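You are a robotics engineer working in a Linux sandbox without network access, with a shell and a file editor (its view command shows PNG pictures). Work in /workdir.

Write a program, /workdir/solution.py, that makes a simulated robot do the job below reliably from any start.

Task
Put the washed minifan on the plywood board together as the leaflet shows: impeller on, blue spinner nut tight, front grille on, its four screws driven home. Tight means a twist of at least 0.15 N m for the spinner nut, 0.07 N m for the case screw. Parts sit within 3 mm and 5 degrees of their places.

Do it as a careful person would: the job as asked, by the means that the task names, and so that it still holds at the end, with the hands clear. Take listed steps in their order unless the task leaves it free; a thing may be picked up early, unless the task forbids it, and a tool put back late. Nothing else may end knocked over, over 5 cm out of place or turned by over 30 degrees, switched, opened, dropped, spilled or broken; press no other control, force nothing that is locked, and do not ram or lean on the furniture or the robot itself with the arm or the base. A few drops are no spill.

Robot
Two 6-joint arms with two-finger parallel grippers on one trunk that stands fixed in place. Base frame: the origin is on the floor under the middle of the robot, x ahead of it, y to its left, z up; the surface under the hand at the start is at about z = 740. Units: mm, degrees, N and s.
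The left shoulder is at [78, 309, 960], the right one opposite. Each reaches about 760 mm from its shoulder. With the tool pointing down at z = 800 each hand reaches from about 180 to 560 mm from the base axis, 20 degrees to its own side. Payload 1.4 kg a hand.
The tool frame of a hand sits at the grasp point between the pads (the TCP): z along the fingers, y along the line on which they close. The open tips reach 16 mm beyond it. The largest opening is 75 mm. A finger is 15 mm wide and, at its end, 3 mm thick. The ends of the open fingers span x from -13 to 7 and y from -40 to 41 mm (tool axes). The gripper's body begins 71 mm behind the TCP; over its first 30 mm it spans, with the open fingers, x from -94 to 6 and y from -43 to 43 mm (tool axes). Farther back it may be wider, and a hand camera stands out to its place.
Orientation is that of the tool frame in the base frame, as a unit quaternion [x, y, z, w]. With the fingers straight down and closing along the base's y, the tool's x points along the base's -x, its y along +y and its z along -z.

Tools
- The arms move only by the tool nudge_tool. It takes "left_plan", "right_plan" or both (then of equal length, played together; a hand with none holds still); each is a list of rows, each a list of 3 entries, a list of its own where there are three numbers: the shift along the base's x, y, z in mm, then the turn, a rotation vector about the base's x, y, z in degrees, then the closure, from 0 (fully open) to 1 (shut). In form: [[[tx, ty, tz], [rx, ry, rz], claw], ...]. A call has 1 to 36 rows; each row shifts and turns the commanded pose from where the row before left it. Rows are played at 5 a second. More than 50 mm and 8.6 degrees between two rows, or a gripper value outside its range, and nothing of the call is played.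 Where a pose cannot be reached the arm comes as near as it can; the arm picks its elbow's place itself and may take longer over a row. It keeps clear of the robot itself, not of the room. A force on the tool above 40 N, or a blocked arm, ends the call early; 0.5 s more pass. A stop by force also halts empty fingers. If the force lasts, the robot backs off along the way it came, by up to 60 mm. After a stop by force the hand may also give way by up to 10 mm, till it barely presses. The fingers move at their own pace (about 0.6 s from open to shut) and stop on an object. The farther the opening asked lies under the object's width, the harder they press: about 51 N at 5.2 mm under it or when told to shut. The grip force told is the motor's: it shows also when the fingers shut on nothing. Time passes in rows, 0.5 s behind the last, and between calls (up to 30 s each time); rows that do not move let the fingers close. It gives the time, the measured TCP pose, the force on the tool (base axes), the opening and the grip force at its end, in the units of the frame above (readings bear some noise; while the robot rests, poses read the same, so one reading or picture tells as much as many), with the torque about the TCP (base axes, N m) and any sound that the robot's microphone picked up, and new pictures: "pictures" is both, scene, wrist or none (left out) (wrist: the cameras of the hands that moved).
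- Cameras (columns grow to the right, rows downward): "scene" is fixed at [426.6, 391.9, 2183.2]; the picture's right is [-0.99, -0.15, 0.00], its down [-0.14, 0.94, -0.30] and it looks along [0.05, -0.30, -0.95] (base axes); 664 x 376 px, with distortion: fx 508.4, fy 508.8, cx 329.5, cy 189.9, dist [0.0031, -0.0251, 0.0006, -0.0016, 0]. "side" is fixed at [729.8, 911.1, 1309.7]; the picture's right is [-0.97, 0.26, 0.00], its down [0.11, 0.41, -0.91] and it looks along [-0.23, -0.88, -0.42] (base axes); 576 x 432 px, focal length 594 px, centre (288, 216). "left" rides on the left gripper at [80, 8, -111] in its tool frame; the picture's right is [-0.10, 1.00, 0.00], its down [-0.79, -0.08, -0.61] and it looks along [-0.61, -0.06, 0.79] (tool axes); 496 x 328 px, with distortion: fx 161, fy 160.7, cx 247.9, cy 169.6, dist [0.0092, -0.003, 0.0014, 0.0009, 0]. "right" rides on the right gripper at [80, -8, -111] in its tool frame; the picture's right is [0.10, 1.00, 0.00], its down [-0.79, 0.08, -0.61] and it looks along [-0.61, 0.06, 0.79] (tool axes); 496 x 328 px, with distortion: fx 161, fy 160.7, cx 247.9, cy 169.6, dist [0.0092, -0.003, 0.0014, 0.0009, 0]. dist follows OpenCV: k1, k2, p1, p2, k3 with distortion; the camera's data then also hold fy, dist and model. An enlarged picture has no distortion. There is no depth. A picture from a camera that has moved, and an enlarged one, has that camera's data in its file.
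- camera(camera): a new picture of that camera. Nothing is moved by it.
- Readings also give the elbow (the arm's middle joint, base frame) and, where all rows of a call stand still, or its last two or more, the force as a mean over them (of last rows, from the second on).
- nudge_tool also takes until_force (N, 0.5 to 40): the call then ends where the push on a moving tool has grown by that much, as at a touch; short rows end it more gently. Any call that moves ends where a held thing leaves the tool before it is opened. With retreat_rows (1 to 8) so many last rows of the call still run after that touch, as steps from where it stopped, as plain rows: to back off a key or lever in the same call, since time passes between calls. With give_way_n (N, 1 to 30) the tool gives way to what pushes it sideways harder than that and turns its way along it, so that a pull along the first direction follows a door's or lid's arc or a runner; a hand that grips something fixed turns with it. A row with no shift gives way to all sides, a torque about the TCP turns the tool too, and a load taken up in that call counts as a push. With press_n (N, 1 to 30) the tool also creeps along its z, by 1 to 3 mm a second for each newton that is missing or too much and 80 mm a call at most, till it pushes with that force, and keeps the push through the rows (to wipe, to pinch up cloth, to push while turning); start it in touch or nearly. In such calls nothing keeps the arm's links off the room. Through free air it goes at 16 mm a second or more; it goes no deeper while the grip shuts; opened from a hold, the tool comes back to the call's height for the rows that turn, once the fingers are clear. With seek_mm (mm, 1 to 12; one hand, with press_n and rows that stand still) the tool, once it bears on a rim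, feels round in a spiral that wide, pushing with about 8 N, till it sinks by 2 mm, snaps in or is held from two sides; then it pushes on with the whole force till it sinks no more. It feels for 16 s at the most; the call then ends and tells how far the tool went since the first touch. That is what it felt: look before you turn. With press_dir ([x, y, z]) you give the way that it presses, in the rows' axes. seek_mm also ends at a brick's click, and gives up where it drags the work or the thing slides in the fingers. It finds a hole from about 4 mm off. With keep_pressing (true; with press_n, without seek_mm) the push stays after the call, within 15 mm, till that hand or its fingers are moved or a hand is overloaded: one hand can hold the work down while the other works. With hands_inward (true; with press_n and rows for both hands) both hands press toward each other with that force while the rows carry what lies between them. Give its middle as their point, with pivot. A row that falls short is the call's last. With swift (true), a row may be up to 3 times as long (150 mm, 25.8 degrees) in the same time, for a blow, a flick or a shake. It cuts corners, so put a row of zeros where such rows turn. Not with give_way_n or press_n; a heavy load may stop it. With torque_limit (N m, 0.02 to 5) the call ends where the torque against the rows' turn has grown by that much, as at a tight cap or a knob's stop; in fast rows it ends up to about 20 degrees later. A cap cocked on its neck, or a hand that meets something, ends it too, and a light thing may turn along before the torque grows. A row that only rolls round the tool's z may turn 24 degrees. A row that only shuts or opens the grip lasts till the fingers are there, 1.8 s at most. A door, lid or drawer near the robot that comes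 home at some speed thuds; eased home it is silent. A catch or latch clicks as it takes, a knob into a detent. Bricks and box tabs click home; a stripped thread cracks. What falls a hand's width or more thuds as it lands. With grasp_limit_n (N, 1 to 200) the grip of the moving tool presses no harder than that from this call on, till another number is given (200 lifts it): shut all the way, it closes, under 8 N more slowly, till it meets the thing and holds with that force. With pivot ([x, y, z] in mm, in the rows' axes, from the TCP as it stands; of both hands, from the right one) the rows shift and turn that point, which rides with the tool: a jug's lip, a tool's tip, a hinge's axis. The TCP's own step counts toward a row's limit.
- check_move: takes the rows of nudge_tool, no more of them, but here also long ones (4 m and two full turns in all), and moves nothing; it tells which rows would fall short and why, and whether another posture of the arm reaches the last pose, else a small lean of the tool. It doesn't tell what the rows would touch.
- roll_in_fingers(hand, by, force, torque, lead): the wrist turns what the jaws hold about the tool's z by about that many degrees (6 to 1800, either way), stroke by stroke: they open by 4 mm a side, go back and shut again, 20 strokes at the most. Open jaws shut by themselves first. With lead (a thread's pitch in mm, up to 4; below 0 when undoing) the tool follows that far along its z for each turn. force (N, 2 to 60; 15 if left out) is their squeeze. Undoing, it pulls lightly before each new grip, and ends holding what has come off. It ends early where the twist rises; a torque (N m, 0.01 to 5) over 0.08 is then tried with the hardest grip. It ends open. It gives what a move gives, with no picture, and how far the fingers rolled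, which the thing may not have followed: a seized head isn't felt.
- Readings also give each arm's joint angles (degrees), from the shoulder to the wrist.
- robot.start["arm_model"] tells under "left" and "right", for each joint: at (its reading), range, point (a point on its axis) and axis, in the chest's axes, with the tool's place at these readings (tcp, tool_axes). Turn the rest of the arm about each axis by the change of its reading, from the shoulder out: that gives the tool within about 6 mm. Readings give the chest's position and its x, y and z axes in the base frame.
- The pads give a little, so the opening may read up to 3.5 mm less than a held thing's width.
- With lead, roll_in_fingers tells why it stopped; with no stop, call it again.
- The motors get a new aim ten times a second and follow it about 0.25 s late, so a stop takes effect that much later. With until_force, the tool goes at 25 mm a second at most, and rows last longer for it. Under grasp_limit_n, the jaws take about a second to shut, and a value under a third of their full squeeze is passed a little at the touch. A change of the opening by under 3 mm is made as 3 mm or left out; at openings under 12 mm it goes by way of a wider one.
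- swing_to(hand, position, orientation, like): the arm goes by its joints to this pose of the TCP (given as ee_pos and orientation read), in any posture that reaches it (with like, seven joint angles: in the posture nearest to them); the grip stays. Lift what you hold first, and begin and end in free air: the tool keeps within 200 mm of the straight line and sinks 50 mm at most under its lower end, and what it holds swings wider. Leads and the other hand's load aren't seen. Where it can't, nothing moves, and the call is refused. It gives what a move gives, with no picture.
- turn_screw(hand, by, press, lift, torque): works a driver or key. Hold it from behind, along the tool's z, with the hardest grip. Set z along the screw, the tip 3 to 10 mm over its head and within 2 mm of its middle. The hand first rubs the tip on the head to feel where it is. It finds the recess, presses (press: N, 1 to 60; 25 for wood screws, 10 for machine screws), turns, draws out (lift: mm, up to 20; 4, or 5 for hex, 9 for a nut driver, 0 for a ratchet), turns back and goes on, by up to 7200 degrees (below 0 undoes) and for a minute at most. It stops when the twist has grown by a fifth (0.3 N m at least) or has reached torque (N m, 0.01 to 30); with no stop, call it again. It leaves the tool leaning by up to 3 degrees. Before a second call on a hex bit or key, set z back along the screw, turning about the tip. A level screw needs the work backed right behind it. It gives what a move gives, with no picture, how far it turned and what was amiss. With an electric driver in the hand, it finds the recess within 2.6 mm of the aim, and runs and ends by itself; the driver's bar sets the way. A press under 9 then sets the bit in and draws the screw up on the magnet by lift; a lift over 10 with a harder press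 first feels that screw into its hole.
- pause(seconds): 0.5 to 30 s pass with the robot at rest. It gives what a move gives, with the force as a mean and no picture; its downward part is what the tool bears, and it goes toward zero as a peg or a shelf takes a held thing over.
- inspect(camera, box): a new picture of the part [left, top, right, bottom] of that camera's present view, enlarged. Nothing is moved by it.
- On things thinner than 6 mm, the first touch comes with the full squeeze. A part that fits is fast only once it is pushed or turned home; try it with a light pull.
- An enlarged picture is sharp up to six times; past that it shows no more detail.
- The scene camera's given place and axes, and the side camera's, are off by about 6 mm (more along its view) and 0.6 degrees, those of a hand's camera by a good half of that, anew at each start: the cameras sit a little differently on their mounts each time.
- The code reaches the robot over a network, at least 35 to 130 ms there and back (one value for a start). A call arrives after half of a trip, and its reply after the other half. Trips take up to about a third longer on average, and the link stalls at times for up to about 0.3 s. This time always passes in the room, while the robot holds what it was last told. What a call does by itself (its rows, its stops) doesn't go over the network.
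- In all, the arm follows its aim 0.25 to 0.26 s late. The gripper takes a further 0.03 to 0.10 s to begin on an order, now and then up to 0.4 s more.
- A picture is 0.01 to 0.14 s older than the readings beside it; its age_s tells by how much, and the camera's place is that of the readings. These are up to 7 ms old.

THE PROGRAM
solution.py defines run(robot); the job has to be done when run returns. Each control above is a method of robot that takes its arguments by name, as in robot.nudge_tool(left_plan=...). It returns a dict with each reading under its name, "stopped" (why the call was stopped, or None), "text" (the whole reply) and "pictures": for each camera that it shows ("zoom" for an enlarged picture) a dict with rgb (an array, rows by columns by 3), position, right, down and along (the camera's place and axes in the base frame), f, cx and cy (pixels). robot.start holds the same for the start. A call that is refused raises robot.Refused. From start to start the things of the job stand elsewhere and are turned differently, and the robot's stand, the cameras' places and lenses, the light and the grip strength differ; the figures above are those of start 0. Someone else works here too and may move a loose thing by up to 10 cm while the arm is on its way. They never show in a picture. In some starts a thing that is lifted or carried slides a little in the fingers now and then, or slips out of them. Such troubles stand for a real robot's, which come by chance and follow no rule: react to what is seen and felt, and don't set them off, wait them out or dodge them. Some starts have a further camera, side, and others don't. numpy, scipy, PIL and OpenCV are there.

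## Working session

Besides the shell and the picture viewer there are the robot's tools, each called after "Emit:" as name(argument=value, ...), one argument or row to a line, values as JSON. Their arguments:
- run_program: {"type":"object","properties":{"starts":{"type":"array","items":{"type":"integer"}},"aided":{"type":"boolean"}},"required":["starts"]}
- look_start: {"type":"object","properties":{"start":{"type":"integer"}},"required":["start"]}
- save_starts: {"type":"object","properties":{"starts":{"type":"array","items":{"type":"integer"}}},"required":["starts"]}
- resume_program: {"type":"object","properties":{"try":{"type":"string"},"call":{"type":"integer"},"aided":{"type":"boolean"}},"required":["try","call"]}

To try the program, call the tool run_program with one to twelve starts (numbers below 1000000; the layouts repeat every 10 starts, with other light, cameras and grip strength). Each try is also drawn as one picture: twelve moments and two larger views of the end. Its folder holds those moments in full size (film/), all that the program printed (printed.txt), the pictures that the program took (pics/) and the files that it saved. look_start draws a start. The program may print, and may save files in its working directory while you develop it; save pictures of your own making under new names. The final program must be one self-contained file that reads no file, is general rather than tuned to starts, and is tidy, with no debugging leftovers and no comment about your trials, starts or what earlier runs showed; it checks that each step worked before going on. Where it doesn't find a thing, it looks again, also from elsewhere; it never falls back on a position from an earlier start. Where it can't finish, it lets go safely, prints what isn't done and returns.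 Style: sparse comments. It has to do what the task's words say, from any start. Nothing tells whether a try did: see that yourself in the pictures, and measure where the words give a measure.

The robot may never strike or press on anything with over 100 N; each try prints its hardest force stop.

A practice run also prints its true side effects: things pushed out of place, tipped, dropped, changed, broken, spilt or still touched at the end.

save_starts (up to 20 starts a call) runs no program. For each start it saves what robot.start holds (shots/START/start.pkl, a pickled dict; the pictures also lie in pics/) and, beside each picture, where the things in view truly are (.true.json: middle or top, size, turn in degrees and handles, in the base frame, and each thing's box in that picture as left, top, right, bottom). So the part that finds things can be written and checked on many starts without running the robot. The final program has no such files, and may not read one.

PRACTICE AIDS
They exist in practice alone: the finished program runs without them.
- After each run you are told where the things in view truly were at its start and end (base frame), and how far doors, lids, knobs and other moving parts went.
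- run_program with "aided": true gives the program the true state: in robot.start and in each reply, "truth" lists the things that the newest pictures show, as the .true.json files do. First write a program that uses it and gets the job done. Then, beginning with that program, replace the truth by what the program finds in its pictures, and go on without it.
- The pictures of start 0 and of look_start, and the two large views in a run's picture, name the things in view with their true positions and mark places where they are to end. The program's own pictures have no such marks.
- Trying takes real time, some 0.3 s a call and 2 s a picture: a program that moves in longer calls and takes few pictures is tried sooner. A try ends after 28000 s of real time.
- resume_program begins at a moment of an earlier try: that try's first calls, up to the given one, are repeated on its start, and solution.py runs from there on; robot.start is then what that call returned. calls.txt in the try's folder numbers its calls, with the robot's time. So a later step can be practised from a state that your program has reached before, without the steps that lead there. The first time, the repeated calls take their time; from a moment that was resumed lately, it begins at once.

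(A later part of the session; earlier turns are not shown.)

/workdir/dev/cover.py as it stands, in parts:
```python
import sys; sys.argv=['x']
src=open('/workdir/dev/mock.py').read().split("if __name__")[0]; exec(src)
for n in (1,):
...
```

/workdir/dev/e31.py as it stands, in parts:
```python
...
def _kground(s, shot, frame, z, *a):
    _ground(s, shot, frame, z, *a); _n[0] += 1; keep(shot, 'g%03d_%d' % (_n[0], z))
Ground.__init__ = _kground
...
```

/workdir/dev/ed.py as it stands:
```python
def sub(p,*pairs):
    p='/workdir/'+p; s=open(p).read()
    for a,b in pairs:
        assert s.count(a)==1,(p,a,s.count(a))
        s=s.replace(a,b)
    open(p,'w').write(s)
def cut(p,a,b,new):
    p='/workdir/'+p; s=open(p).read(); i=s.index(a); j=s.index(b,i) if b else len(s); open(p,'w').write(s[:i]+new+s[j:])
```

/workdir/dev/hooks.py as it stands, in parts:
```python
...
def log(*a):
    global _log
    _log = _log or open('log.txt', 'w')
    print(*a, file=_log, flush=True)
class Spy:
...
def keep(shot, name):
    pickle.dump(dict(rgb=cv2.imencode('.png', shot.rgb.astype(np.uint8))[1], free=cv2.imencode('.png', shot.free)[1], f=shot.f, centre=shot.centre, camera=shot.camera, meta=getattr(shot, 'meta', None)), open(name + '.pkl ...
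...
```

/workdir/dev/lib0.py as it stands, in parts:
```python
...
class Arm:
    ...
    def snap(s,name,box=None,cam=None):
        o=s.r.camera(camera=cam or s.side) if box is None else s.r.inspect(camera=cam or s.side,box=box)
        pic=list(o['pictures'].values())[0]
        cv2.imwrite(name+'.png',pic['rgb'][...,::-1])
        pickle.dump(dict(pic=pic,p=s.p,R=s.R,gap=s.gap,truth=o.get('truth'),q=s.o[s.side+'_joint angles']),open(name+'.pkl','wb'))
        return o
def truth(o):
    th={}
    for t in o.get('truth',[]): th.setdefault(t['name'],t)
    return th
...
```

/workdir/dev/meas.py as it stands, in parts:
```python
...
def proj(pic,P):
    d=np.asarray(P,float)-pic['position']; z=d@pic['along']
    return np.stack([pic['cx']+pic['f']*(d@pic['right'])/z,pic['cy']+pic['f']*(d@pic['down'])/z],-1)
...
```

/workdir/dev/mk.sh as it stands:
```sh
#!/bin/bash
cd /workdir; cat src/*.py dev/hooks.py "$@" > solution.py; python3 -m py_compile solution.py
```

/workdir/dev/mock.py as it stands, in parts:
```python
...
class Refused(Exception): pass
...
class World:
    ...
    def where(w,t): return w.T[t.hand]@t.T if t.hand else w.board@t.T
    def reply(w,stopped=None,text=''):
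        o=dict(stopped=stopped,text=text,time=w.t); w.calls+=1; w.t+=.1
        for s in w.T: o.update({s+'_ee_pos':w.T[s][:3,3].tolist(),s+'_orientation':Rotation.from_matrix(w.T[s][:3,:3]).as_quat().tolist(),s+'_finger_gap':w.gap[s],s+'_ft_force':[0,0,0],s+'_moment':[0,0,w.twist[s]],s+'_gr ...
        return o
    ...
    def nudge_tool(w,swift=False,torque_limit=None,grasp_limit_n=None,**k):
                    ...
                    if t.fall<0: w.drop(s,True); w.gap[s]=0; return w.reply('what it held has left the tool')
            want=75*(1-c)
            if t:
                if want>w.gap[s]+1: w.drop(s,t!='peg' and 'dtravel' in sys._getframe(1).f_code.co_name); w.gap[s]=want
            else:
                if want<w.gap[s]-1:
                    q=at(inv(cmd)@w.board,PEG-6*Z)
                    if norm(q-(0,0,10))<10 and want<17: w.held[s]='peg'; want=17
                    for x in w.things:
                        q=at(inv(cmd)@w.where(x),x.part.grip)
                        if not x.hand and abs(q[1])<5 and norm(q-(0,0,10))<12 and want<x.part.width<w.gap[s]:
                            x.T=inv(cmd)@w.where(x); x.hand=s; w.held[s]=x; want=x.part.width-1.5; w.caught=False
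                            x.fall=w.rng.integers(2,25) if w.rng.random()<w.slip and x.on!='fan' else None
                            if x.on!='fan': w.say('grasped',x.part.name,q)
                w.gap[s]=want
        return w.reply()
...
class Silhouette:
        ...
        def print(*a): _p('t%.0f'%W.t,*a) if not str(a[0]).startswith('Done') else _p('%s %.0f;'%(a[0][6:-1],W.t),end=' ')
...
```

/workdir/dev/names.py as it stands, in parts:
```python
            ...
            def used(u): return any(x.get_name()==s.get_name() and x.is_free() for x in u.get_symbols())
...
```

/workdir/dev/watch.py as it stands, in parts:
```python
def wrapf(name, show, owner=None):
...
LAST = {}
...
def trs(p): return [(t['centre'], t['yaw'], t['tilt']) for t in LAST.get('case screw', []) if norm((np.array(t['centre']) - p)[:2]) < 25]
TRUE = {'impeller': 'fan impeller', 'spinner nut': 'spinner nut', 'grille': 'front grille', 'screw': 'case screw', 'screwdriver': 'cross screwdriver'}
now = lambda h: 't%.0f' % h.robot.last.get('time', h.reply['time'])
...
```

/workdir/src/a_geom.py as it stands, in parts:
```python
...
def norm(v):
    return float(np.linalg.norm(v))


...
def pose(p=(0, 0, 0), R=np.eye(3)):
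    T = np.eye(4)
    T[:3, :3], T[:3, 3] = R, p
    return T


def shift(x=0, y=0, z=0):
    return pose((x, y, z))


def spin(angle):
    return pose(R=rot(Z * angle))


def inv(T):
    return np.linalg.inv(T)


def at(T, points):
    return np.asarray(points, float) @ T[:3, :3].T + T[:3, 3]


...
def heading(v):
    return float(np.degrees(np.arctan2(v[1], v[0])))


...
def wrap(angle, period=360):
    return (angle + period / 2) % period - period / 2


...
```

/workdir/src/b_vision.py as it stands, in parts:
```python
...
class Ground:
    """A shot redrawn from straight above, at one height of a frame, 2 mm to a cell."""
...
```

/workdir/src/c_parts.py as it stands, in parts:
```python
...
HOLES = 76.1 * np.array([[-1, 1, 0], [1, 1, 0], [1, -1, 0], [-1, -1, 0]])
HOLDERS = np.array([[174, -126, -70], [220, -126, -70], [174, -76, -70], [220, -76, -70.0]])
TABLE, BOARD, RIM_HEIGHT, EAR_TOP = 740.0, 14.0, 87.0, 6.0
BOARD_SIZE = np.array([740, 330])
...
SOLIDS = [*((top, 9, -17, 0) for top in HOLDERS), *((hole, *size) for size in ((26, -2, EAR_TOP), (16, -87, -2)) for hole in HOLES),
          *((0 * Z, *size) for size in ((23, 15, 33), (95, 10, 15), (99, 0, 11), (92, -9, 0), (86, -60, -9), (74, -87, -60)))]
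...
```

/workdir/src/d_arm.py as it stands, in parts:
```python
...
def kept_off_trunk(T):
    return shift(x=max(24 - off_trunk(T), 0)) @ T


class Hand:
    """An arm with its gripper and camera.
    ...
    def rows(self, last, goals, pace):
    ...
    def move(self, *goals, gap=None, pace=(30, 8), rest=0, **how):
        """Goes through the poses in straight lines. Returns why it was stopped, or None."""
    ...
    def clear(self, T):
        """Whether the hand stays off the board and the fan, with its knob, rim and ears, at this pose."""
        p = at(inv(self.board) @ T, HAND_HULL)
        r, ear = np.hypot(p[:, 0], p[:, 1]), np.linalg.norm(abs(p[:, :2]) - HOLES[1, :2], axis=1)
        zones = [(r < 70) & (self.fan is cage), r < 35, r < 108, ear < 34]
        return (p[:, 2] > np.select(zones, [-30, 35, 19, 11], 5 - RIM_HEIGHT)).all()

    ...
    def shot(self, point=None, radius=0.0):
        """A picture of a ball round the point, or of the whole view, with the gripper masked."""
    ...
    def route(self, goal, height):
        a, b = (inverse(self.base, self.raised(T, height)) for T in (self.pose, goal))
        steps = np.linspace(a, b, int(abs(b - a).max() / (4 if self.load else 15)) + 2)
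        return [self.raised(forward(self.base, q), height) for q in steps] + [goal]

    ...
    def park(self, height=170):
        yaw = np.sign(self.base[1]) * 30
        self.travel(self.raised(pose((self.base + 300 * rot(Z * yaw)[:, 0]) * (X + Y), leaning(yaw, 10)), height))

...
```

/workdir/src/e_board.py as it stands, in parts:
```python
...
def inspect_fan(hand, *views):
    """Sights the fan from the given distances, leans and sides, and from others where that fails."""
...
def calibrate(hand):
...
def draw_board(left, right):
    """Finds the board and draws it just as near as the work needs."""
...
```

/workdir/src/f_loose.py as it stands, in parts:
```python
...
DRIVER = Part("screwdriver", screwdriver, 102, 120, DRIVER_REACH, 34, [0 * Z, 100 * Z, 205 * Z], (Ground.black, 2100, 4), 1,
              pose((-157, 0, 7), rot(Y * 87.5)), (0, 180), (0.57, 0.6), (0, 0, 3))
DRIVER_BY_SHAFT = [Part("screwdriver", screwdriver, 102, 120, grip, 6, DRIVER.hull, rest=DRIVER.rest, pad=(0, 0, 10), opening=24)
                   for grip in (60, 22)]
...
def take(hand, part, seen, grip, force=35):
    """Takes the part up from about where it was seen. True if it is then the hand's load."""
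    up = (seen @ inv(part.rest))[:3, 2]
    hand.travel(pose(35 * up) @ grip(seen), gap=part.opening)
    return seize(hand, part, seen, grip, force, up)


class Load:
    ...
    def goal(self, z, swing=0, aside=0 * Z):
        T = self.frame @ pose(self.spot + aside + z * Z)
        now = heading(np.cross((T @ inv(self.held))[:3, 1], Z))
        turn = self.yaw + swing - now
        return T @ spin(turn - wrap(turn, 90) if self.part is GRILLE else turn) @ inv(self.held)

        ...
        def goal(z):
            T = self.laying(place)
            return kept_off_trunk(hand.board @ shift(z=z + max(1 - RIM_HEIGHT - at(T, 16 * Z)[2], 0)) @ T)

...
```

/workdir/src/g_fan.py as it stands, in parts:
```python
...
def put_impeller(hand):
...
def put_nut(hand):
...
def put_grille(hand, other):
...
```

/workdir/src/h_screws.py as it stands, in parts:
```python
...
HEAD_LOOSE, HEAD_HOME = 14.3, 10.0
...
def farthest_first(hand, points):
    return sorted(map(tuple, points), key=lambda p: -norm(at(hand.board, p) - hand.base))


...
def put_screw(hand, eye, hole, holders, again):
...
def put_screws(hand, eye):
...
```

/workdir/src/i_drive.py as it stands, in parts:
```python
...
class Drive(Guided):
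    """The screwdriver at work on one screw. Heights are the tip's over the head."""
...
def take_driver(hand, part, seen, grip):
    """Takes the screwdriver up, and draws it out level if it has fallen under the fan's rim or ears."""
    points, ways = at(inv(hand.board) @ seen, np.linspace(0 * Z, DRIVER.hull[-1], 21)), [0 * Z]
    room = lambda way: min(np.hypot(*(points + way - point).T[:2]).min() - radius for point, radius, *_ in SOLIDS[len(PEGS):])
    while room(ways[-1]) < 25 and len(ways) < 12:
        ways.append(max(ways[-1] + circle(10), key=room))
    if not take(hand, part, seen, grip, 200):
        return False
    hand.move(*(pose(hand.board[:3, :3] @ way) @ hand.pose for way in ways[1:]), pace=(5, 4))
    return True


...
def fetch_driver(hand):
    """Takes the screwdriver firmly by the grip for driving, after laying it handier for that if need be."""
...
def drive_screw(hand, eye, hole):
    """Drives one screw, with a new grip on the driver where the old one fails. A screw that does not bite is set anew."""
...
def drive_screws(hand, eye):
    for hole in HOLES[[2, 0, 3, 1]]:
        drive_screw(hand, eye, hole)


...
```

```bash
cd /workdir; python3 - <<'E'
exec(open('dev/ed.py').read())
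sub('dev/mock.py',('''                    for x in w.things:
                        q=at(inv(cmd)@w.where(x),x.part.grip)
                        if not x.hand and abs(q[1])<5 and norm(q-(0,0,10))<12 and want<x.part.width<w.gap[s]:
                            x.T=inv(cmd)@w.where(x); x.hand=s; w.held[s]=x; want=x.part.width-1.5; w.caught=False''',
'''                    for x,pt in [(x,x.part) for x in w.things]+[(w.dr,p) for p in DRIVER_BY_SHAFT]:
                        q=at(inv(cmd)@w.where(x),pt.grip)
                        if not x.hand and abs(q[1])<5 and norm(q-(0,0,10))<12 and want<pt.width<w.gap[s]:
                            x.T=inv(cmd)@w.where(x); x.hand=s; w.held[s]=x; want=pt.width-1.5; w.caught=False'''))
E
cat > dev/t130.py <<'E'
import sys
src=open('/workdir/dev/mock.py').read().split("if __name__")[0]
exec(src)
_td=take_driver; used=[]
def take_driver(hand,part,seen,grip): used.append(int(part.grip[2])); return _td(hand,part,seen,grip)
for n in eval(sys.argv[1]):
    W=World(n); L,R=Hand(W,'left'),Hand(W,'right'); draw_board(L,R); R.fan=grille; W.gr.on='fan'; W.gr.T=np.eye(4)
    print('board',W.board[:3,3],heading(W.board[:3,0])); rng=np.random.default_rng(n); cases=[(325,-11,-90),(154,17,225)]
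    while len(cases)<int(sys.argv[2]):
        m=rng.uniform(60,220),rng.uniform(-200,80),rng.uniform(0,360)
        p=at(pose((m[0],m[1],-87))@spin(m[2])@pose(-at(DRIVER.rest,DRIVER.middle)*X)@DRIVER.rest,np.linspace(0*Z,205*Z,21)); r=np.where(np.arange(21)>10,14,3)
        if all((np.hypot(*(p-c).T[:2])-r).min()>rad for c,rad,b,t in SOLIDS if c[2]+b<-59): cases.append(m)
    for m in cases:
        W.dr.T=pose((m[0],m[1],-87-14*(abs(np.array(m[:2]))>BOARD_SIZE/2).any()))@spin(m[2])@pose(-at(DRIVER.rest,DRIVER.middle)*X)@DRIVER.rest
        ends=at(W.dr.T,[0*Z,205*Z])[:,:2].round(); used.clear(); t=W.t; c=time.time()
        try: fetch_driver(R); out='%3.0f s'%(W.t-t)
        except Failed as e: out=str(e)
        W.dr.hand=None; W.held['right']=None; R.load=None
        print('  tip',ends[0],'end',ends[1],used,out,'cpu %.0f'%(time.time()-c),flush=True)
E
export OMP_NUM_THREADS=1
(timeout 200 python3 dev/t130.py "[5,1]" 11 > /tmp/a.txt 2>&1 &); timeout 200 python3 dev/t130.py "[7,2]" 11; sleep 3; cat /tmp/a.txt
```

```text
board [501.4 -74.6 841. ] -103.7061938896315
  tip [325.  91.] end [ 325. -114.] [157, 157]  51 s cpu 1
  tip [226.  89.] end [ 81. -56.] [60, 157]  61 s cpu 1
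  tip [144. 152.] end [177. -50.] [157, 157]  55 s cpu 1
  tip [ 153. -215.] end [117. -14.] [] the screwdriver lies out of reach cpu 7
  tip [122. 177.] end [176. -20.] [157, 157]  51 s cpu 1
  tip [138. -23.] end [182. 177.] [157, 157]  54 s cpu 1
  tip [308. -15.] end [104. -33.] [157, 157]  62 s cpu 2
   !! short right trunk [ 143.8 -147.2  822.3] ['<module>', 'fetch_driver', 'move_driver', 'take_driver', 'take_driver']
   !! short right trunk [ 147.  -148.   875.1] ['<module>', 'fetch_driver', 'move_driver', 'lay', 'travel']
  tip [  70. -110.] end [ 169. -289.] [60, 157]  72 s cpu 1
  tip [ 277. -148.] end [  79. -201.] [157, 157]  68 s cpu 2
  tip [ 233. -250.] end [  77. -117.] [] the screwdriver was not found cpu 1
  tip [202.  70.] end [ 111. -113.] [60, 157]  55 s cpu 1
board [489.5 -22.2 841. ] -78.77024704099361
  tip [325.  91.] end [ 325. -114.] [157, 157]  50 s cpu 1
  tip [226.  89.] end [ 81. -56.] [] the screwdriver lies out of reach cpu 0
  tip [ 105. -125.] end [226.  41.] [157, 157]  51 s cpu 1
  tip [203. 164.] end [119. -23.] [22, 157]  55 s cpu 1
  tip [125. 150.] end [158. -52.] [] the screwdriver lies out of reach cpu 0
  tip [281. -76.] end [110.  37.] [157, 157]  57 s cpu 1
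  tip [  93. -153.] end [136.  47.] [] the screwdriver lies out of reach cpu 6
  tip [106. -92.] end [  46. -287.] [157, 157]  66 s cpu 1
  tip [ 81. 139.] end [186. -37.] [157, 157]  56 s cpu 1
  tip [168. -87.] end [   6. -212.] [] the screwdriver was not found cpu 1
  tip [  27. -106.] end [ 129. -284.] [157, 157]  65 s cpu 1
board [501.  -92.6 841. ] -135.47057624047866
  tip [325.  91.] end [ 325. -114.] [157, 157]  48 s cpu 1
  tip [226.  89.] end [ 81. -56.] [60, 157]  58 s cpu 1
  tip [ 181. -253.] end [  29. -116.] [] the screwdriver was not found cpu 1
  tip [  28. -218.] end [ 223. -156.] [157, 157]  51 s cpu 1
  tip [ 48. 134.] end [212.  11.] [157, 157]  57 s cpu 1
  tip [ 264. -148.] end [  72. -218.] [157, 157]  50 s cpu 1
  tip [154. -57.] end [183. 145.] [157]  18 s cpu 0
  tip [102.  32.] end [305.  56.] [157]  23 s cpu 0
  tip [ 275. -198.] end [  70. -202.] [157, 157]  49 s cpu 1
  tip [ 132. -160.] end [150.  44.] [60, 157]  53 s cpu 1
  tip [227. 178.] end [194. -24.] [157]  21 s cpu 0
board [511.3 -61.1 841. ] -134.70956343558186
  tip [325.  91.] end [ 325. -114.] [157, 157]  48 s cpu 1
  tip [226.  89.] end [ 81. -56.] [60, 157]  58 s cpu 1
  tip [ 216. -221.] end [  48. -104.] [60, 157]  49 s cpu 1
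  tip [312.  29.] end [114. -23.] [157, 157]  52 s cpu 1
  tip [   4. -136.] end [ 205. -174.] [157, 157]  53 s cpu 1
  tip [96. 22.] end [274. -79.] [60, 157]  57 s cpu 1
  tip [140.  45.] end [ 143. -160.] [157]  23 s cpu 0
   !! short right trunk [145.    0.8 900.8] ['<module>', 'fetch_driver', 'move_driver', 'take_driver', 'take_driver']
  tip [ 28. -97.] end [ 154. -258.] [157, 157]  59 s cpu 1
  tip [195. -66.] end [155. 135.] [157]  21 s cpu 0
  tip [ 315. -169.] end [ 112. -146.] [157, 157]  46 s cpu 1
  tip [247. 134.] end [137. -39.] [157, 157]  52 s cpu 1
```

```bash
cd /workdir; python3 - <<'E'
exec(open('dev/ed.py').read())
sub('src/i_drive.py',('hand.move(*(pose(hand.board[:3, :3] @ way) @ hand.pose for way in ways[1:]), pace=(5, 4))','hand.move(*(kept_off_trunk(pose(hand.board[:3, :3] @ way) @ hand.pose) for way in ways[1:]), pace=(5, 4))'))
E
cat > dev/e45.py <<'E'
_run = run
_travel = Hand.travel
LIMIT = [1e9]
def _dtravel(s, goal, height=80, gap=None):
    if s.reply['time'] > LIMIT[0] and not s.load: LIMIT[0] += 300; raise s.robot.Refused('time')
    return _travel(s, goal, height, gap)
Hand.travel = _dtravel
def drv(h): return [(at(inv(h.board), t['centre']), int(wrap(t['yaw'] - heading(h.board[:3, 0]))), t['tilt']) for t in LAST.get('cross screwdriver', [])]
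wrapf('take_driver', lambda r, h, p, seen, grip: (now(h), p.grip[2], r, h.gap, 'ends', at(inv(h.board) @ seen, [0 * Z, 205 * Z])[:, :2].ravel(), h.shot() and drv(h)))
_ground = Ground.__init__
def _kground(s, shot, frame, z, *a):
    _ground(s, shot, frame, z, *a); _n[0] += 1; keep(shot, 'g%03d_%d' % (_n[0], z))
Ground.__init__ = _kground
def _dtravel_drop(s, eye, share):
    s.load = d = Drive(s, eye, HOLES[2], HEAD_LOOSE)
    s.aim = s.reading; rows, _ = s.rows(s.aim, s.route(d.goal(18, 45), -RIM_HEIGHT), (30, 8)); n = len(rows)
    k = min(int(share), n - 4); rows = rows[:k] + [[a, b, 1 - 46 / 75] for a, b, c in rows[k:k + 3]]
    for first in range(0, len(rows), 36): s.take(s.robot.nudge_tool(**{s.side + '_plan': rows[first:first + 36]}))
    s.aim = s.reading; s.load = None; s.move(shift(z=30) @ s.pose, gap=58, rest=3); snap(s, 'drop_%d' % s.robot.n, None, 0)
    log('>> DROPPED at row', k, 'of', n, drv(s))
def run(robot):
    aided = 'truth' in robot.start; robot = Spy(robot)
    if not aided: return _run(robot)
    rng = np.random.default_rng(int(abs(sum(robot.start['pictures']['scene']['position'])) * 10))
    near = lambda name, p: any(norm(np.array(t['centre'][:2]) - p) < 3 for t in truth(robot.start).get(name, []))
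    LIMIT[0] = 720
    if near('fan impeller', (497, -250)):
        left, right = Hand(robot, "left"), Hand(robot, "right")
        try:
            draw_board(left, right); put_impeller(right); put_nut(left); put_grille(left, right); put_screws(right, left); LIMIT[0] = 770; drive_screws(right, left)
        except (Failed, robot.Refused) as e: print('ended', e)
        return
    left, right = Hand(robot, "left"), Hand(robot, "right")
    try:
        draw_board(left, right); right.park(); calibrate(left); put_grille(left, right); inspect_fan(right)
        if near('fan impeller', (614, -230)):
            put_screw(right, left, HOLES[0], iter(farthest_first(right, HOLDERS)), 0); drive_screw(right, left, HOLES[0]); print('driven', int(right.reply['time'])); return
        fetch_driver(right)
        for row in (8, 11, 14, 17, 20, 23, 26, 12, 15, 18, 21):
            _dtravel_drop(right, left, row + rng.integers(0, 3)); fetch_driver(right); print(row, 'ok', int(right.reply['time']), end='; ')
    except (Failed, robot.Refused) as e: print('ended', e)
E
dev/mk.sh dev/watch.py dev/e45.py; sed -n 1,30p dev/mock43.py
```

```text
import sys,os; N=eval(sys.argv[1]); KW=eval('dict(%s)'%sys.argv[2]); sys.argv=['x']
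exec(open('/workdir/dev/mock.py').read().split("if __name__")[0])
def tr(name,fmt):
    f=globals()[name]
    def g(*a,**k):
        try: r=f(*a,**k)
        except Failed as e: print('  t%.0f'%W.t,name,'FAILED',e); raise
        print('  t%.0f'%W.t,name,fmt(r,*a)); return r
    globals()[name]=g
np.set_printoptions(precision=0,suppress=True)
tr('take_fallen',lambda r,h,seen,hole,k:(r,k,bool(h.load),at(inv(h.board)@seen,MID_SCREW)))
tr('stray_grips',lambda r,h,seen,k:(len(r),[(int(wrap(y-heading(seen[:3,2]))),l) for y,l,o in r[:3]]))
tr('stand_screw',lambda r,h,e,hole:(r,hole))
for n in N:
    W=World(n%20,**dict(dict(seed=n),**KW)); run(W); print(n,W.t,[round(float(t.T[2,3]),1) for t in W.things])
```

```bash
mkdir -p /tmp/smoke && cd /tmp/smoke && cat > s.py <<'E'
import sys
exec(open('/workdir/dev/mock.py').read().split("if __name__")[0])
for f in ('hooks','watch','e45'): exec(open(f'/workdir/dev/{f}.py').read().replace('LIMIT[0] = 720','LIMIT[0] = 330'))
n=int(sys.argv[1]); W=World(n); W.start['truth']=[dict(name='fan impeller',centre=list(W.where(W.imp)[:3,3]))]
run(W); print(W.t)
E
export OMP_NUM_THREADS=1; timeout 200 python3 s.py 1 2>&1 | tail -8; grep -E "DROPPED|take_driver|showerr" log.txt | cut -c1-150 | head -20; timeout 200 python3 s.py 7 2>&1 | tail -4; rm -f *.pkl
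```

```text
   !! released in the air screwdriver [172.39 -61.5   37.59]
8 ok 174;    !! released in the air screwdriver [104.41 -85.1  108.56]
11 ok 233;    !! released in the air screwdriver [136.45 -17.7   43.42]
14 ok 290;    !! released in the air screwdriver [112.04 -32.7   97.63]
ended time
331.449999999994
#97 take_driver t119.2 r at [325.03 -65.33 -45.2 ] err [-0.  0.  0.] [-0.  0. -0.] F [0 0 0] M [0, 0, 0] gap 32.5 0  
>> take_driver t119 157.0 True 32.5 ends [ 325.08   91.    324.98 -113.8 ] []
#123 take_driver t149.9 r at [275.01 -70.97 -45.33] err [0. 0. 0.] [ 0. -0. -0.] F [0 0 0] M [0, 0, 0] gap 32.5 0  
>> take_driver t150 157.0 True 32.5 ends [ 275.    86.9  275.  -117.9] []
>> DROPPED at row 9 of 21 []
#143 take_driver t174.3 r at [ 148.19 -111.89  -45.33] err [0. 0. 0.] [0. 0. 0.] F [0 0 0] M [0, 0, 0] gap 32.5 0  
>> take_driver t174 157.0 True 32.5 ends [ 216.56   30.41  127.8  -154.16] []
>> DROPPED at row 12 of 21 []
#178 take_driver t201.7 r at [158.4  -83.51 -44.19] err [0. 0. 0.] [-0.  0. -0.] F [0 0 0] M [0, 0, 0] gap 4.5 0  
>> take_driver t202 60.0 True 4.5 ends [ 187.54  -26.06   20.45 -144.49] []
#204 take_driver t233.5 r at [217.02  63.48 -45.33] err [-0.  0.  0.] [ 0. -0.  0.] F [0 0 0] M [0, 0, 0] gap 32.5 0  
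>> take_driver t234 157.0 True 32.5 ends [295.95 -73.25 193.55 104.12] []
>> DROPPED at row 14 of 28 []
#232 take_driver t262.0 r at [239.19 -46.34 -44.19] err [ 0. -0. -0.] [-0.  0. -0.] F [0 0 0] M [0, 0, 0] gap 4.5 0  
>> take_driver t262 60.0 True 4.5 ends [218.09 -78.63  54.07  44.01] []
#258 take_driver t290.6 r at [217.02  63.48 -45.33] err [-0.  0.  0.] [-0. -0.  0.] F [0 0 0] M [0, 0, 0] gap 32.5 0  
>> take_driver t291 157.0 True 32.5 ends [295.95 -73.25 193.55 104.12] []
>> DROPPED at row 18 of 28 []
ended time
375.2999999999929
```

```bash
cd /workdir; sed -i 's/for row in (8, 11, 14, 17, 20, 23, 26, 12, 15, 18, 21)/for row in (6, 8, 10, 12, 9, 14, 11, 16, 13, 18, 15)/; s/rng.integers(0, 3)/rng.integers(0, 2)/' dev/e45.py; dev/mk.sh dev/watch.py dev/e45.py; echo ok
```

```text
ok
```

Emit:
run_program(
  starts=[145,147,150,151,152,153,154,156,158,159],
  aided=true,
)

```text
start 145: the program ran to its end; ended at 786 s after 554 calls; force stops 0; side effects: wf driver is still touched; picture: runs/055_start145/film.png
truly, at the start (base frame, mm): fan impeller middle [497.0, -250.0, 769.0], turned -139.0 degrees; front grille middle [771.0, 85.0, 773.0], turned -140.0 degrees; spinner nut middle [611.0, 130.0, 763.0], turned -139.0 degrees; case screw middle [425.0, -114.0, 773.0], turned -139.0 degrees; case screw middle [392.0, -76.0, 773.0], turned -139.0 degrees; case screw middle [391.0, -143.0, 773.0], turned -139.0 degrees; case screw middle [358.0, -105.0, 773.0], turned -139.0 degrees; cross screwdriver middle [361.0, -268.0, 769.0], turned -49.0 degrees; perfume box middle [149.0, -485.0, 758.0], turned -142.0 degrees; motor cage middle [612.0, -62.0, 797.0], turned -139.0 degrees; fan board middle [607.0, -56.0, 780.0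], turned -139.0 degrees
truly, at the end (base frame, mm): fan impeller middle [506.0, -91.0, 815.0], turned -110.0 degrees; front grille middle [506.0, -91.0, 854.0], turned -135.0 degrees; spinner nut middle [505.0, -91.0, 839.0], turned -113.0 degrees; case screw middle [613.0, -90.0, 846.0], turned -145.0 degrees; case screw middle [505.0, 17.0, 846.0], turned -134.0 degrees; case screw middle [506.0, -198.0, 846.0], turned -152.0 degrees; case screw middle [398.0, -92.0, 845.0], turned -95.0 degrees; cross screwdriver middle [398.0, -98.0, 964.0], turned -116.0 degrees; motor cage middle [512.0, -97.0, 797.0], turned -135.0 degrees; fan board middle [506.0, -91.0, 780.0], turned -135.0 degrees
ended time

start 147: the program ran to its end; ended at 736 s after 541 calls; force stops 0; side effects: wf driver is still touched; picture: runs/055_start147/film.png
truly, at the start (base frame, mm): fan impeller middle [614.0, -230.0, 769.0], turned -101.0 degrees; front grille middle [630.0, 236.0, 773.0], turned -101.0 degrees; spinner nut middle [465.0, 151.0, 763.0], turned -26.0 degrees; case screw middle [474.0, -167.0, 773.0], turned -101.0 degrees; case screw middle [425.0, -157.0, 773.0], turned -101.0 degrees; case screw middle [465.0, -211.0, 773.0], turned -101.0 degrees; case screw middle [416.0, -201.0, 773.0], turned -101.0 degrees; cross screwdriver middle [518.0, -328.0, 769.0], turned -11.0 degrees; motor cage middle [590.0, -11.0, 797.0], turned -101.0 degrees; fan board middle [581.0, -10.0, 780.0], turned -101.0 degrees
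truly, at the end (base frame, mm): fan impeller middle [555.0, -274.0, 769.0], turned -97.0 degrees; front grille middle [499.0, -71.0, 854.0], turned -102.0 degrees; spinner nut middle [390.0, 94.0, 763.0], turned -28.0 degrees; case screw middle [590.0, -13.0, 846.0], turned 138.0 degrees; case screw middle [339.0, -214.0, 773.0], turned -103.0 degrees; case screw middle [378.0, -269.0, 773.0], turned -103.0 degrees; case screw middle [330.0, -258.0, 773.0], turned -103.0 degrees; cross screwdriver middle [587.0, -39.0, 966.0], turned -112.0 degrees; motor cage middle [508.0, -73.0, 797.0], turned -102.0 degrees; fan board middle [499.0, -71.0, 780.0], turned -103.0 degrees; fan leaflet middle [881.0, -102.0, 873.0], turned -95.0 degrees
ended time

start 150: the program ran to its end; ended at 586 s after 483 calls; force stops 0; side effects: none; picture: runs/055_start150/film.png
truly, at the start (base frame, mm): fan impeller middle [490.0, -245.0, 769.0], turned -139.0 degrees; front grille middle [790.0, 112.0, 773.0], turned -139.0 degrees; spinner nut middle [606.0, 134.0, 763.0], turned -139.0 degrees; case screw middle [418.0, -108.0, 773.0], turned -139.0 degrees; case screw middle [386.0, -70.0, 773.0], turned -139.0 degrees; case screw middle [384.0, -138.0, 773.0], turned -139.0 degrees; case screw middle [352.0, -100.0, 773.0], turned -139.0 degrees; cross screwdriver middle [353.0, -263.0, 769.0], turned -49.0 degrees; motor cage middle [606.0, -58.0, 797.0], turned -139.0 degrees; fan board middle [600.0, -51.0, 780.0], turned -139.0 degrees; perfume box middle [140.0, -479.0, 758.0], turned -142.0 degrees
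truly, at the end (base frame, mm): fan impeller middle [462.0, -317.0, 769.0], turned -128.0 degrees; front grille middle [495.0, -115.0, 854.0], turned -132.0 degrees; spinner nut middle [478.0, 71.0, 763.0], turned -132.0 degrees; case screw middle [321.0, -196.0, 773.0], turned -132.0 degrees; case screw middle [283.0, -163.0, 773.0], turned -132.0 degrees; case screw middle [291.0, -229.0, 773.0], turned -132.0 degrees; case screw middle [253.0, -197.0, 773.0], turned -132.0 degrees; cross screwdriver middle [398.0, -271.0, 762.0], turned -104.0 degrees; motor cage middle [501.0, -121.0, 797.0], turned -132.0 degrees; fan board middle [494.0, -115.0, 780.0], turned -132.0 degrees; lamp board middle [587.0, -286.0, 521.0], turned -139.0 degrees; fan leaflet middle [780.0, -283.0, 873.0], turned -132.0 degrees; perfume box middle [140.0, -479.0, 758.0], turned -142.0 degrees; hair oil box middle [196.0, -543.0, 757.0], turned -137.0 degrees; serum box middle [251.0, -608.0, 755.0], turned -136.0 degrees
6 ok 258; 8 ok 324; 10 ok 393; 12 ok 458; ended the screwdriver could not be picked up

start 151: the program ran to its end; ended at 285 s after 259 calls; force stops 0; side effects: wf board is still touched; wf screw3 is still touched; picture: runs/055_start151/film.png
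truly, at the start (base frame, mm): fan impeller middle [491.0, -222.0, 769.0], turned -138.0 degrees; front grille middle [784.0, 140.0, 773.0], turned -138.0 degrees; spinner nut middle [580.0, 155.0, 763.0], turned 47.0 degrees; cross screwdriver middle [355.0, -242.0, 769.0], turned -48.0 degrees; motor cage middle [603.0, -33.0, 797.0], turned -138.0 degrees; perfume box middle [146.0, -462.0, 758.0], turned -141.0 degrees; fan board middle [598.0, -26.0, 780.0], turned -138.0 degrees
truly, at the end (base frame, mm): fan impeller middle [421.0, -273.0, 769.0], turned -129.0 degrees; front grille middle [506.0, -65.0, 854.0], turned -133.0 degrees; spinner nut middle [475.0, 115.0, 763.0], turned 51.0 degrees; case screw middle [332.0, -140.0, 773.0], turned -132.0 degrees; case screw middle [294.0, -105.0, 773.0], turned -133.0 degrees; case screw middle [298.0, -172.0, 773.0], turned -163.0 degrees; cross screwdriver middle [340.0, -231.0, 773.0], turned -73.0 degrees; fan board middle [505.0, -64.0, 780.0], turned -133.0 degrees; motor cage middle [512.0, -70.0, 797.0], turned -133.0 degrees; hair oil box middle [203.0, -526.0, 757.0], turned -136.0 degrees; serum box middle [260.0, -589.0, 755.0], turned -135.0 degrees
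ended the screwdriver could not be picked up

start 152: the program ran to its end; ended at 636 s after 589 calls; force stops 0; side effects: wf board is still touched; wf driver was dropped, not set down; picture: runs/055_start152/film.png
truly, at the start (base frame, mm): fan impeller middle [661.0, -109.0, 769.0], turned -76.0 degrees; front grille middle [480.0, 321.0, 773.0], turned -76.0 degrees; spinner nut middle [377.0, 149.0, 763.0], turned -9.0 degrees; case screw middle [507.0, -110.0, 773.0], turned -76.0 degrees; case screw middle [458.0, -122.0, 773.0], turned -76.0 degrees; case screw middle [517.0, -154.0, 773.0], turned -76.0 degrees; case screw middle [469.0, -166.0, 773.0], turned -76.0 degrees; cross screwdriver middle [615.0, -238.0, 769.0], turned 14.0 degrees; motor cage middle [547.0, 80.0, 797.0], turned -76.0 degrees; fan board middle [539.0, 78.0, 780.0], turned -76.0 degrees
truly, at the end (base frame, mm): fan impeller middle [715.0, -156.0, 755.0], turned 58.0 degrees; front grille middle [476.0, -8.0, 854.0], turned -81.0 degrees; spinner nut middle [321.0, 80.0, 763.0], turned -15.0 degrees; case screw middle [428.0, -192.0, 773.0], turned -82.0 degrees; case screw middle [379.0, -200.0, 773.0], turned -81.0 degrees; case screw middle [435.0, -236.0, 773.0], turned -81.0 degrees; case screw middle [386.0, -244.0, 773.0], turned -81.0 degrees; cross screwdriver middle [501.0, -244.0, 766.0], turned 94.0 degrees; fan board middle [475.0, -7.0, 780.0], turned -81.0 degrees; motor cage middle [484.0, -6.0, 797.0], turned -81.0 degrees; perfume box middle [710.0, -526.0, 758.0], turned -79.0 degrees; hair oil box middle [793.0, -506.0, 757.0], turned -74.0 degrees; serum box middle [875.0, -486.0, 755.0], turned -73.0 degrees; soap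 box middle [738.0, -643.0, 754.0], turned -72.0 degrees; night cream box middle [821.0, -623.0, 760.0], turned -69.0 degrees
6 ok 210; 8 ok 274; 10 ok 299; 12 ok 385; 9 ok 444; ended the screwdriver could not be picked up

start 153: the program ran to its end; ended at 524 s after 487 calls; force stops 1, the hardest at 40 N; side effects: wf driver was dropped, not set down; picture: runs/055_start153/film.png
truly, at the start (base frame, mm): fan impeller middle [656.0, -107.0, 769.0], turned -95.0 degrees; front grille middle [625.0, 358.0, 773.0], turned -95.0 degrees; spinner nut middle [477.0, 247.0, 763.0], turned -95.0 degrees; case screw middle [506.0, -102.0, 773.0], turned -95.0 degrees; perfume box middle [566.0, -517.0, 758.0], turned -98.0 degrees; soap box middle [555.0, -636.0, 754.0], turned -91.0 degrees; cross screwdriver middle [570.0, -214.0, 769.0], turned -5.0 degrees
truly, at the end (base frame, mm): fan impeller middle [589.0, -282.0, 772.0], turned -180.0 degrees; front grille middle [479.0, -24.0, 854.0], turned -96.0 degrees; spinner nut middle [357.0, 115.0, 763.0], turned -96.0 degrees; cross screwdriver middle [457.0, -210.0, 766.0], turned 147.0 degrees; motor cage middle [487.0, -25.0, 797.0], turned -96.0 degrees; fan board middle [478.0, -25.0, 780.0], turned -96.0 degrees; perfume box middle [566.0, -517.0, 758.0], turned -98.0 degrees; hair oil box middle [651.0, -525.0, 757.0], turned -93.0 degrees; serum box middle [735.0, -533.0, 755.0], turned -92.0 degrees; soap box middle [555.0, -636.0, 754.0], turned -91.0 degrees; night cream box middle [639.0, -644.0, 760.0], turned -88.0 degrees; mascara box middle [820.0, -541.0, 751.0], turned -90.0 degrees
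6 ok 224; 8 ok 254; 10 ok 276; 12 ok 337; 9 ok 361; 14 ok 428; ended the screwdriver could not be picked up

start 154: the program ran to its end; ended at 459 s after 407 calls; force stops 0; side effects: none; picture: runs/055_start154/film.png
truly, at the start (base frame, mm): fan impeller middle [525.0, -180.0, 769.0], turned -135.0 degrees; front grille middle [796.0, 199.0, 773.0], turned -135.0 degrees; spinner nut middle [618.0, 223.0, 763.0], turned -77.0 degrees; cross screwdriver middle [390.0, -209.0, 769.0], turned -45.0 degrees; motor cage middle [626.0, 16.0, 797.0], turned -135.0 degrees; fan board middle [620.0, 22.0, 780.0], turned -135.0 degrees; perfume box middle [195.0, -441.0, 758.0], turned -138.0 degrees
truly, at the end (base frame, mm): fan impeller middle [479.0, -242.0, 769.0], turned -129.0 degrees; front grille middle [495.0, -30.0, 854.0], turned -130.0 degrees; spinner nut middle [479.0, 171.0, 763.0], turned -72.0 degrees; motor cage middle [501.0, -36.0, 797.0], turned -130.0 degrees; fan board middle [494.0, -31.0, 780.0], turned -130.0 degrees; cross screwdriver middle [383.0, -129.0, 812.0], turned -96.0 degrees; fan leaflet middle [812.0, -194.0, 873.0], turned -139.0 degrees
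truly, parts that move: brown carton left wall turns from 90 (shut) to 0 (open) degrees: 2 at the start, 2 to 2 on the way, 2 at the end
6 ok 237; 8 ok 340; 10 ok 402; ended the screwdriver was not found

start 156: the program ran to its end; ended at 331 s after 267 calls; force stops 0; side effects: wf driver was dropped, not set down; picture: runs/055_start156/film.png
truly, at the start (base frame, mm): fan impeller middle [627.0, -197.0, 769.0], turned -105.0 degrees; front grille middle [671.0, 267.0, 773.0], turned -105.0 degrees; spinner nut middle [507.0, 181.0, 763.0], turned -105.0 degrees; case screw middle [491.0, -125.0, 773.0], turned -105.0 degrees; case screw middle [442.0, -112.0, 773.0], turned -105.0 degrees; case screw middle [479.0, -168.0, 773.0], turned -105.0 degrees; case screw middle [431.0, -156.0, 773.0], turned -105.0 degrees; perfume box middle [472.0, -587.0, 758.0], turned -108.0 degrees; soap box middle [442.0, -703.0, 754.0], turned -101.0 degrees; cross screwdriver middle [525.0, -289.0, 769.0], turned -15.0 degrees; hair oil box middle [554.0, -609.0, 757.0], turned -103.0 degrees; night cream box middle [524.0, -725.0, 760.0], turned -98.0 degrees
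truly, at the end (base frame, mm): fan impeller middle [551.0, -302.0, 769.0], turned -100.0 degrees; front grille middle [501.0, -73.0, 854.0], turned -103.0 degrees; spinner nut middle [397.0, 81.0, 763.0], turned -103.0 degrees; case screw middle [388.0, -227.0, 773.0], turned -103.0 degrees; case screw middle [339.0, -217.0, 773.0], turned -103.0 degrees; case screw middle [378.0, -271.0, 773.0], turned -103.0 degrees; case screw middle [329.0, -260.0, 773.0], turned -103.0 degrees; cross screwdriver middle [482.0, -179.0, 764.0], turned 164.0 degrees; motor cage middle [508.0, -75.0, 797.0], turned -103.0 degrees; fan board middle [499.0, -73.0, 780.0], turned -103.0 degrees; fan leaflet middle [856.0, -147.0, 873.0], turned -102.0 degrees; perfume box middle [472.0, -587.0, 758.0], turned -108.0 degrees; hair oil box middle [554.0, -609.0, 757.0], turned -103.0 degrees
6 ok 220; 8 ok 248; 10 ok 305; ended the screwdriver lies out of reach

start 158: the program ran to its end; ended at 591 s after 462 calls; force stops 0; side effects: none; picture: runs/055_start158/film.png
truly, at the start (base frame, mm): fan impeller middle [494.0, -202.0, 769.0], turned -137.0 degrees; front grille middle [806.0, 162.0, 773.0], turned -61.0 degrees; spinner nut middle [596.0, 181.0, 763.0], turned -137.0 degrees; case screw middle [418.0, -68.0, 773.0], turned -137.0 degrees; case screw middle [384.0, -32.0, 773.0], turned -137.0 degrees; case screw middle [385.0, -99.0, 773.0], turned -137.0 degrees; case screw middle [351.0, -62.0, 773.0], turned -137.0 degrees; cross screwdriver middle [359.0, -225.0, 769.0], turned -47.0 degrees; motor cage middle [603.0, -11.0, 797.0], turned -137.0 degrees; perfume box middle [155.0, -449.0, 758.0], turned -140.0 degrees; fan board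 middle [598.0, -4.0, 780.0], turned -137.0 degrees
truly, at the end (base frame, mm): fan impeller middle [452.0, -276.0, 769.0], turned -142.0 degrees; front grille middle [499.0, -50.0, 854.0], turned -42.0 degrees; spinner nut middle [485.0, 135.0, 763.0], turned -133.0 degrees; case screw middle [325.0, -130.0, 773.0], turned -137.0 degrees; case screw middle [289.0, -96.0, 773.0], turned -132.0 degrees; case screw middle [296.0, -163.0, 773.0], turned -100.0 degrees; case screw middle [258.0, -130.0, 773.0], turned -132.0 degrees; motor cage middle [506.0, -56.0, 797.0], turned -132.0 degrees; fan board middle [499.0, -50.0, 780.0], turned -132.0 degrees; cross screwdriver middle [379.0, -168.0, 810.0], turned -94.0 degrees; fan leaflet middle [826.0, -192.0, 873.0], turned -145.0 degrees
6 ok 397; 8 ok 461; 10 ok 523; ended the screwdriver was not found

start 159: the program ran to its end; ended at 333 s after 249 calls; force stops 0; side effects: wf driver was dropped, not set down; picture: runs/055_start159/film.png
truly, at the start (base frame, mm): fan impeller middle [668.0, -205.0, 769.0], turned -99.0 degrees; front grille middle [664.0, 261.0, 773.0], turned -99.0 degrees; spinner nut middle [510.0, 159.0, 763.0], turned -99.0 degrees; case screw middle [525.0, -147.0, 773.0], turned -99.0 degrees; case screw middle [475.0, -139.0, 773.0], turned -99.0 degrees; case screw middle [518.0, -192.0, 773.0], turned -99.0 degrees; case screw middle [468.0, -184.0, 773.0], turned -99.0 degrees; perfume box middle [554.0, -609.0, 758.0], turned -102.0 degrees; cross screwdriver middle [576.0, -307.0, 769.0], turned -9.0 degrees
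truly, at the end (base frame, mm): fan impeller middle [560.0, -357.0, 769.0], turned 33.0 degrees; front grille middle [513.0, -81.0, 854.0], turned -101.0 degrees; spinner nut middle [405.0, 70.0, 763.0], turned -102.0 degrees; case screw middle [404.0, -238.0, 773.0], turned -101.0 degrees; case screw middle [355.0, -228.0, 773.0], turned -102.0 degrees; case screw middle [392.0, -282.0, 776.0], turned -99.0 degrees; case screw middle [346.0, -272.0, 773.0], turned -101.0 degrees; cross screwdriver middle [414.0, -251.0, 811.0], turned 86.0 degrees; motor cage middle [521.0, -83.0, 797.0], turned -101.0 degrees; fan board middle [512.0, -81.0, 780.0], turned -101.0 degrees; perfume box middle [554.0, -609.0, 758.0], turned -102.0 degrees; hair oil box middle [638.0, -622.0, 757.0], turned -97.0 degrees; soap box middle [535.0, -728.0, 754.0], turned -95.0 degrees; serum box middle [722.0, -635.0, 755.0], turned -96.0 degrees
6 ok 216; ended the screwdriver could not be picked up
```

```bash
cd /workdir; cp runs/053_start131/solution.py solution.py; ls runs | tail -3
```

```text
055_start156
055_start158
055_start159
```

```bash
cd /workdir; ls; cmp solution.py runs/053_start131/solution.py && echo same; wc solution.py src/*.py; ls runs | tail -15; diff <(cat old/src_053/*.py) <(cat src/*.py)
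```

```text
__pycache__
dev
old
pics
runs
shots
solution.py
src
start0
v
same
  2050  12861  96506 solution.py
   103    346   2511 src/a_geom.py
   290   1917  14910 src/b_vision.py
   198   1514  10234 src/c_parts.py
   290   1973  14611 src/d_arm.py
   206   1293   9106 src/e_board.py
   307   2091  15639 src/f_loose.py
   113    538   4324 src/g_fan.py
   311   1956  15001 src/h_screws.py
   216   1231   9943 src/i_drive.py
    35    137   1339 src/j_run.py
  4119  25857 194124 total
054_start148
054_start149
054_start150
054_start151
054_start152
055_start145
055_start147
055_start150
055_start151
055_start152
055_start153
055_start154
055_start156
055_start158
055_start159
2c2
< from itertools import chain, cycle, islice, product
---
> from itertools import chain, cycle, islice, product, tee
1114a1115,1116
> DRIVER_BY_SHAFT = [Part("screwdriver", screwdriver, 102, 120, grip, 6, DRIVER.hull, rest=DRIVER.rest, pad=(0, 0, 10), opening=24)
>                    for grip in (60, 22)]
1955a1958,1973
> def take_driver(hand, part, seen, grip):
>     """Takes the screwdriver up, and draws it out level if it has fallen under the fan's rim or ears."""
>     points, ways = at(inv(hand.board) @ seen, np.linspace(0 * Z, DRIVER.hull[-1], 21)), [0 * Z]
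>     room = lambda way: min(np.hypot(*(points + way - point).T[:2]).min() - radius for point, radius, *_ in SOLIDS[len(PEGS):])
>     while room(ways[-1]) < 25 and len(ways) < 12:
>         ways.append(max(ways[-1] + circle(10), key=room))
>     if not take(hand, part, seen, grip, 200):
>         return False
>     hand.move(*(kept_off_trunk(pose(hand.board[:3, :3] @ way) @ hand.pose) for way in ways[1:]), pace=(5, 4))
>     return True
> 
> 
> def gets_at(hand, part, grip):
>     return hand.leeway([grip, shift(z=35) @ grip], part.opening, FIXTURE[len(PEGS):]) > 0 and comes_down(hand, grip)
> 
> 
1959,1965c1977,1984
<     grips = [lying_grip(DRIVER, turn, lean) for lean in (0, 20, -10, 35, -20, 45) for turn in (0, 180)]
<     grips = sorted((grip for grip in grips if comes_down(hand, grip(seen))), key=lambda grip: off_trunk(grip(seen)) < 30)
<     for place in chain(places, crosswise) if grips else ():
<         for grip in (grip for grip in grips if comes_down(hand, grip(hand.board @ place))):
<             if take(hand, DRIVER, seen, grip):
<                 hand.load.lay(place)
<             return
---
>     for part, choice in zip((DRIVER, *DRIVER_BY_SHAFT), tee(chain(places, crosswise), 3)):
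>         grips = [lying_grip(part, turn, lean) for lean in (0, 20, -10, 35, -20, 45) for turn in (0, 180)]
>         grips = sorted((grip for grip in grips if gets_at(hand, part, grip(seen))), key=lambda grip: off_trunk(grip(seen)) < 30)
>         for place in choice if grips else ():
>             for grip in (grip for grip in grips if comes_down(hand, grip(hand.board @ place))):
>                 if take_driver(hand, part, seen, grip):
>                     hand.load.lay(place)
>                 return
1971c1990
<     for _ in range(6):
---
>     for _ in range(8):
1973c1992
<         if hand.room(DRIVING_GRIP(seen)) <= 5 or not comes_down(hand, DRIVING_GRIP(seen)):
---
>         if hand.room(DRIVING_GRIP(seen)) <= 5 or not gets_at(hand, DRIVER, DRIVING_GRIP(seen)):
1975c1994
<         elif take(hand, DRIVER, seen, DRIVING_GRIP, 200):
---
>         elif take_driver(hand, DRIVER, seen, DRIVING_GRIP):
```

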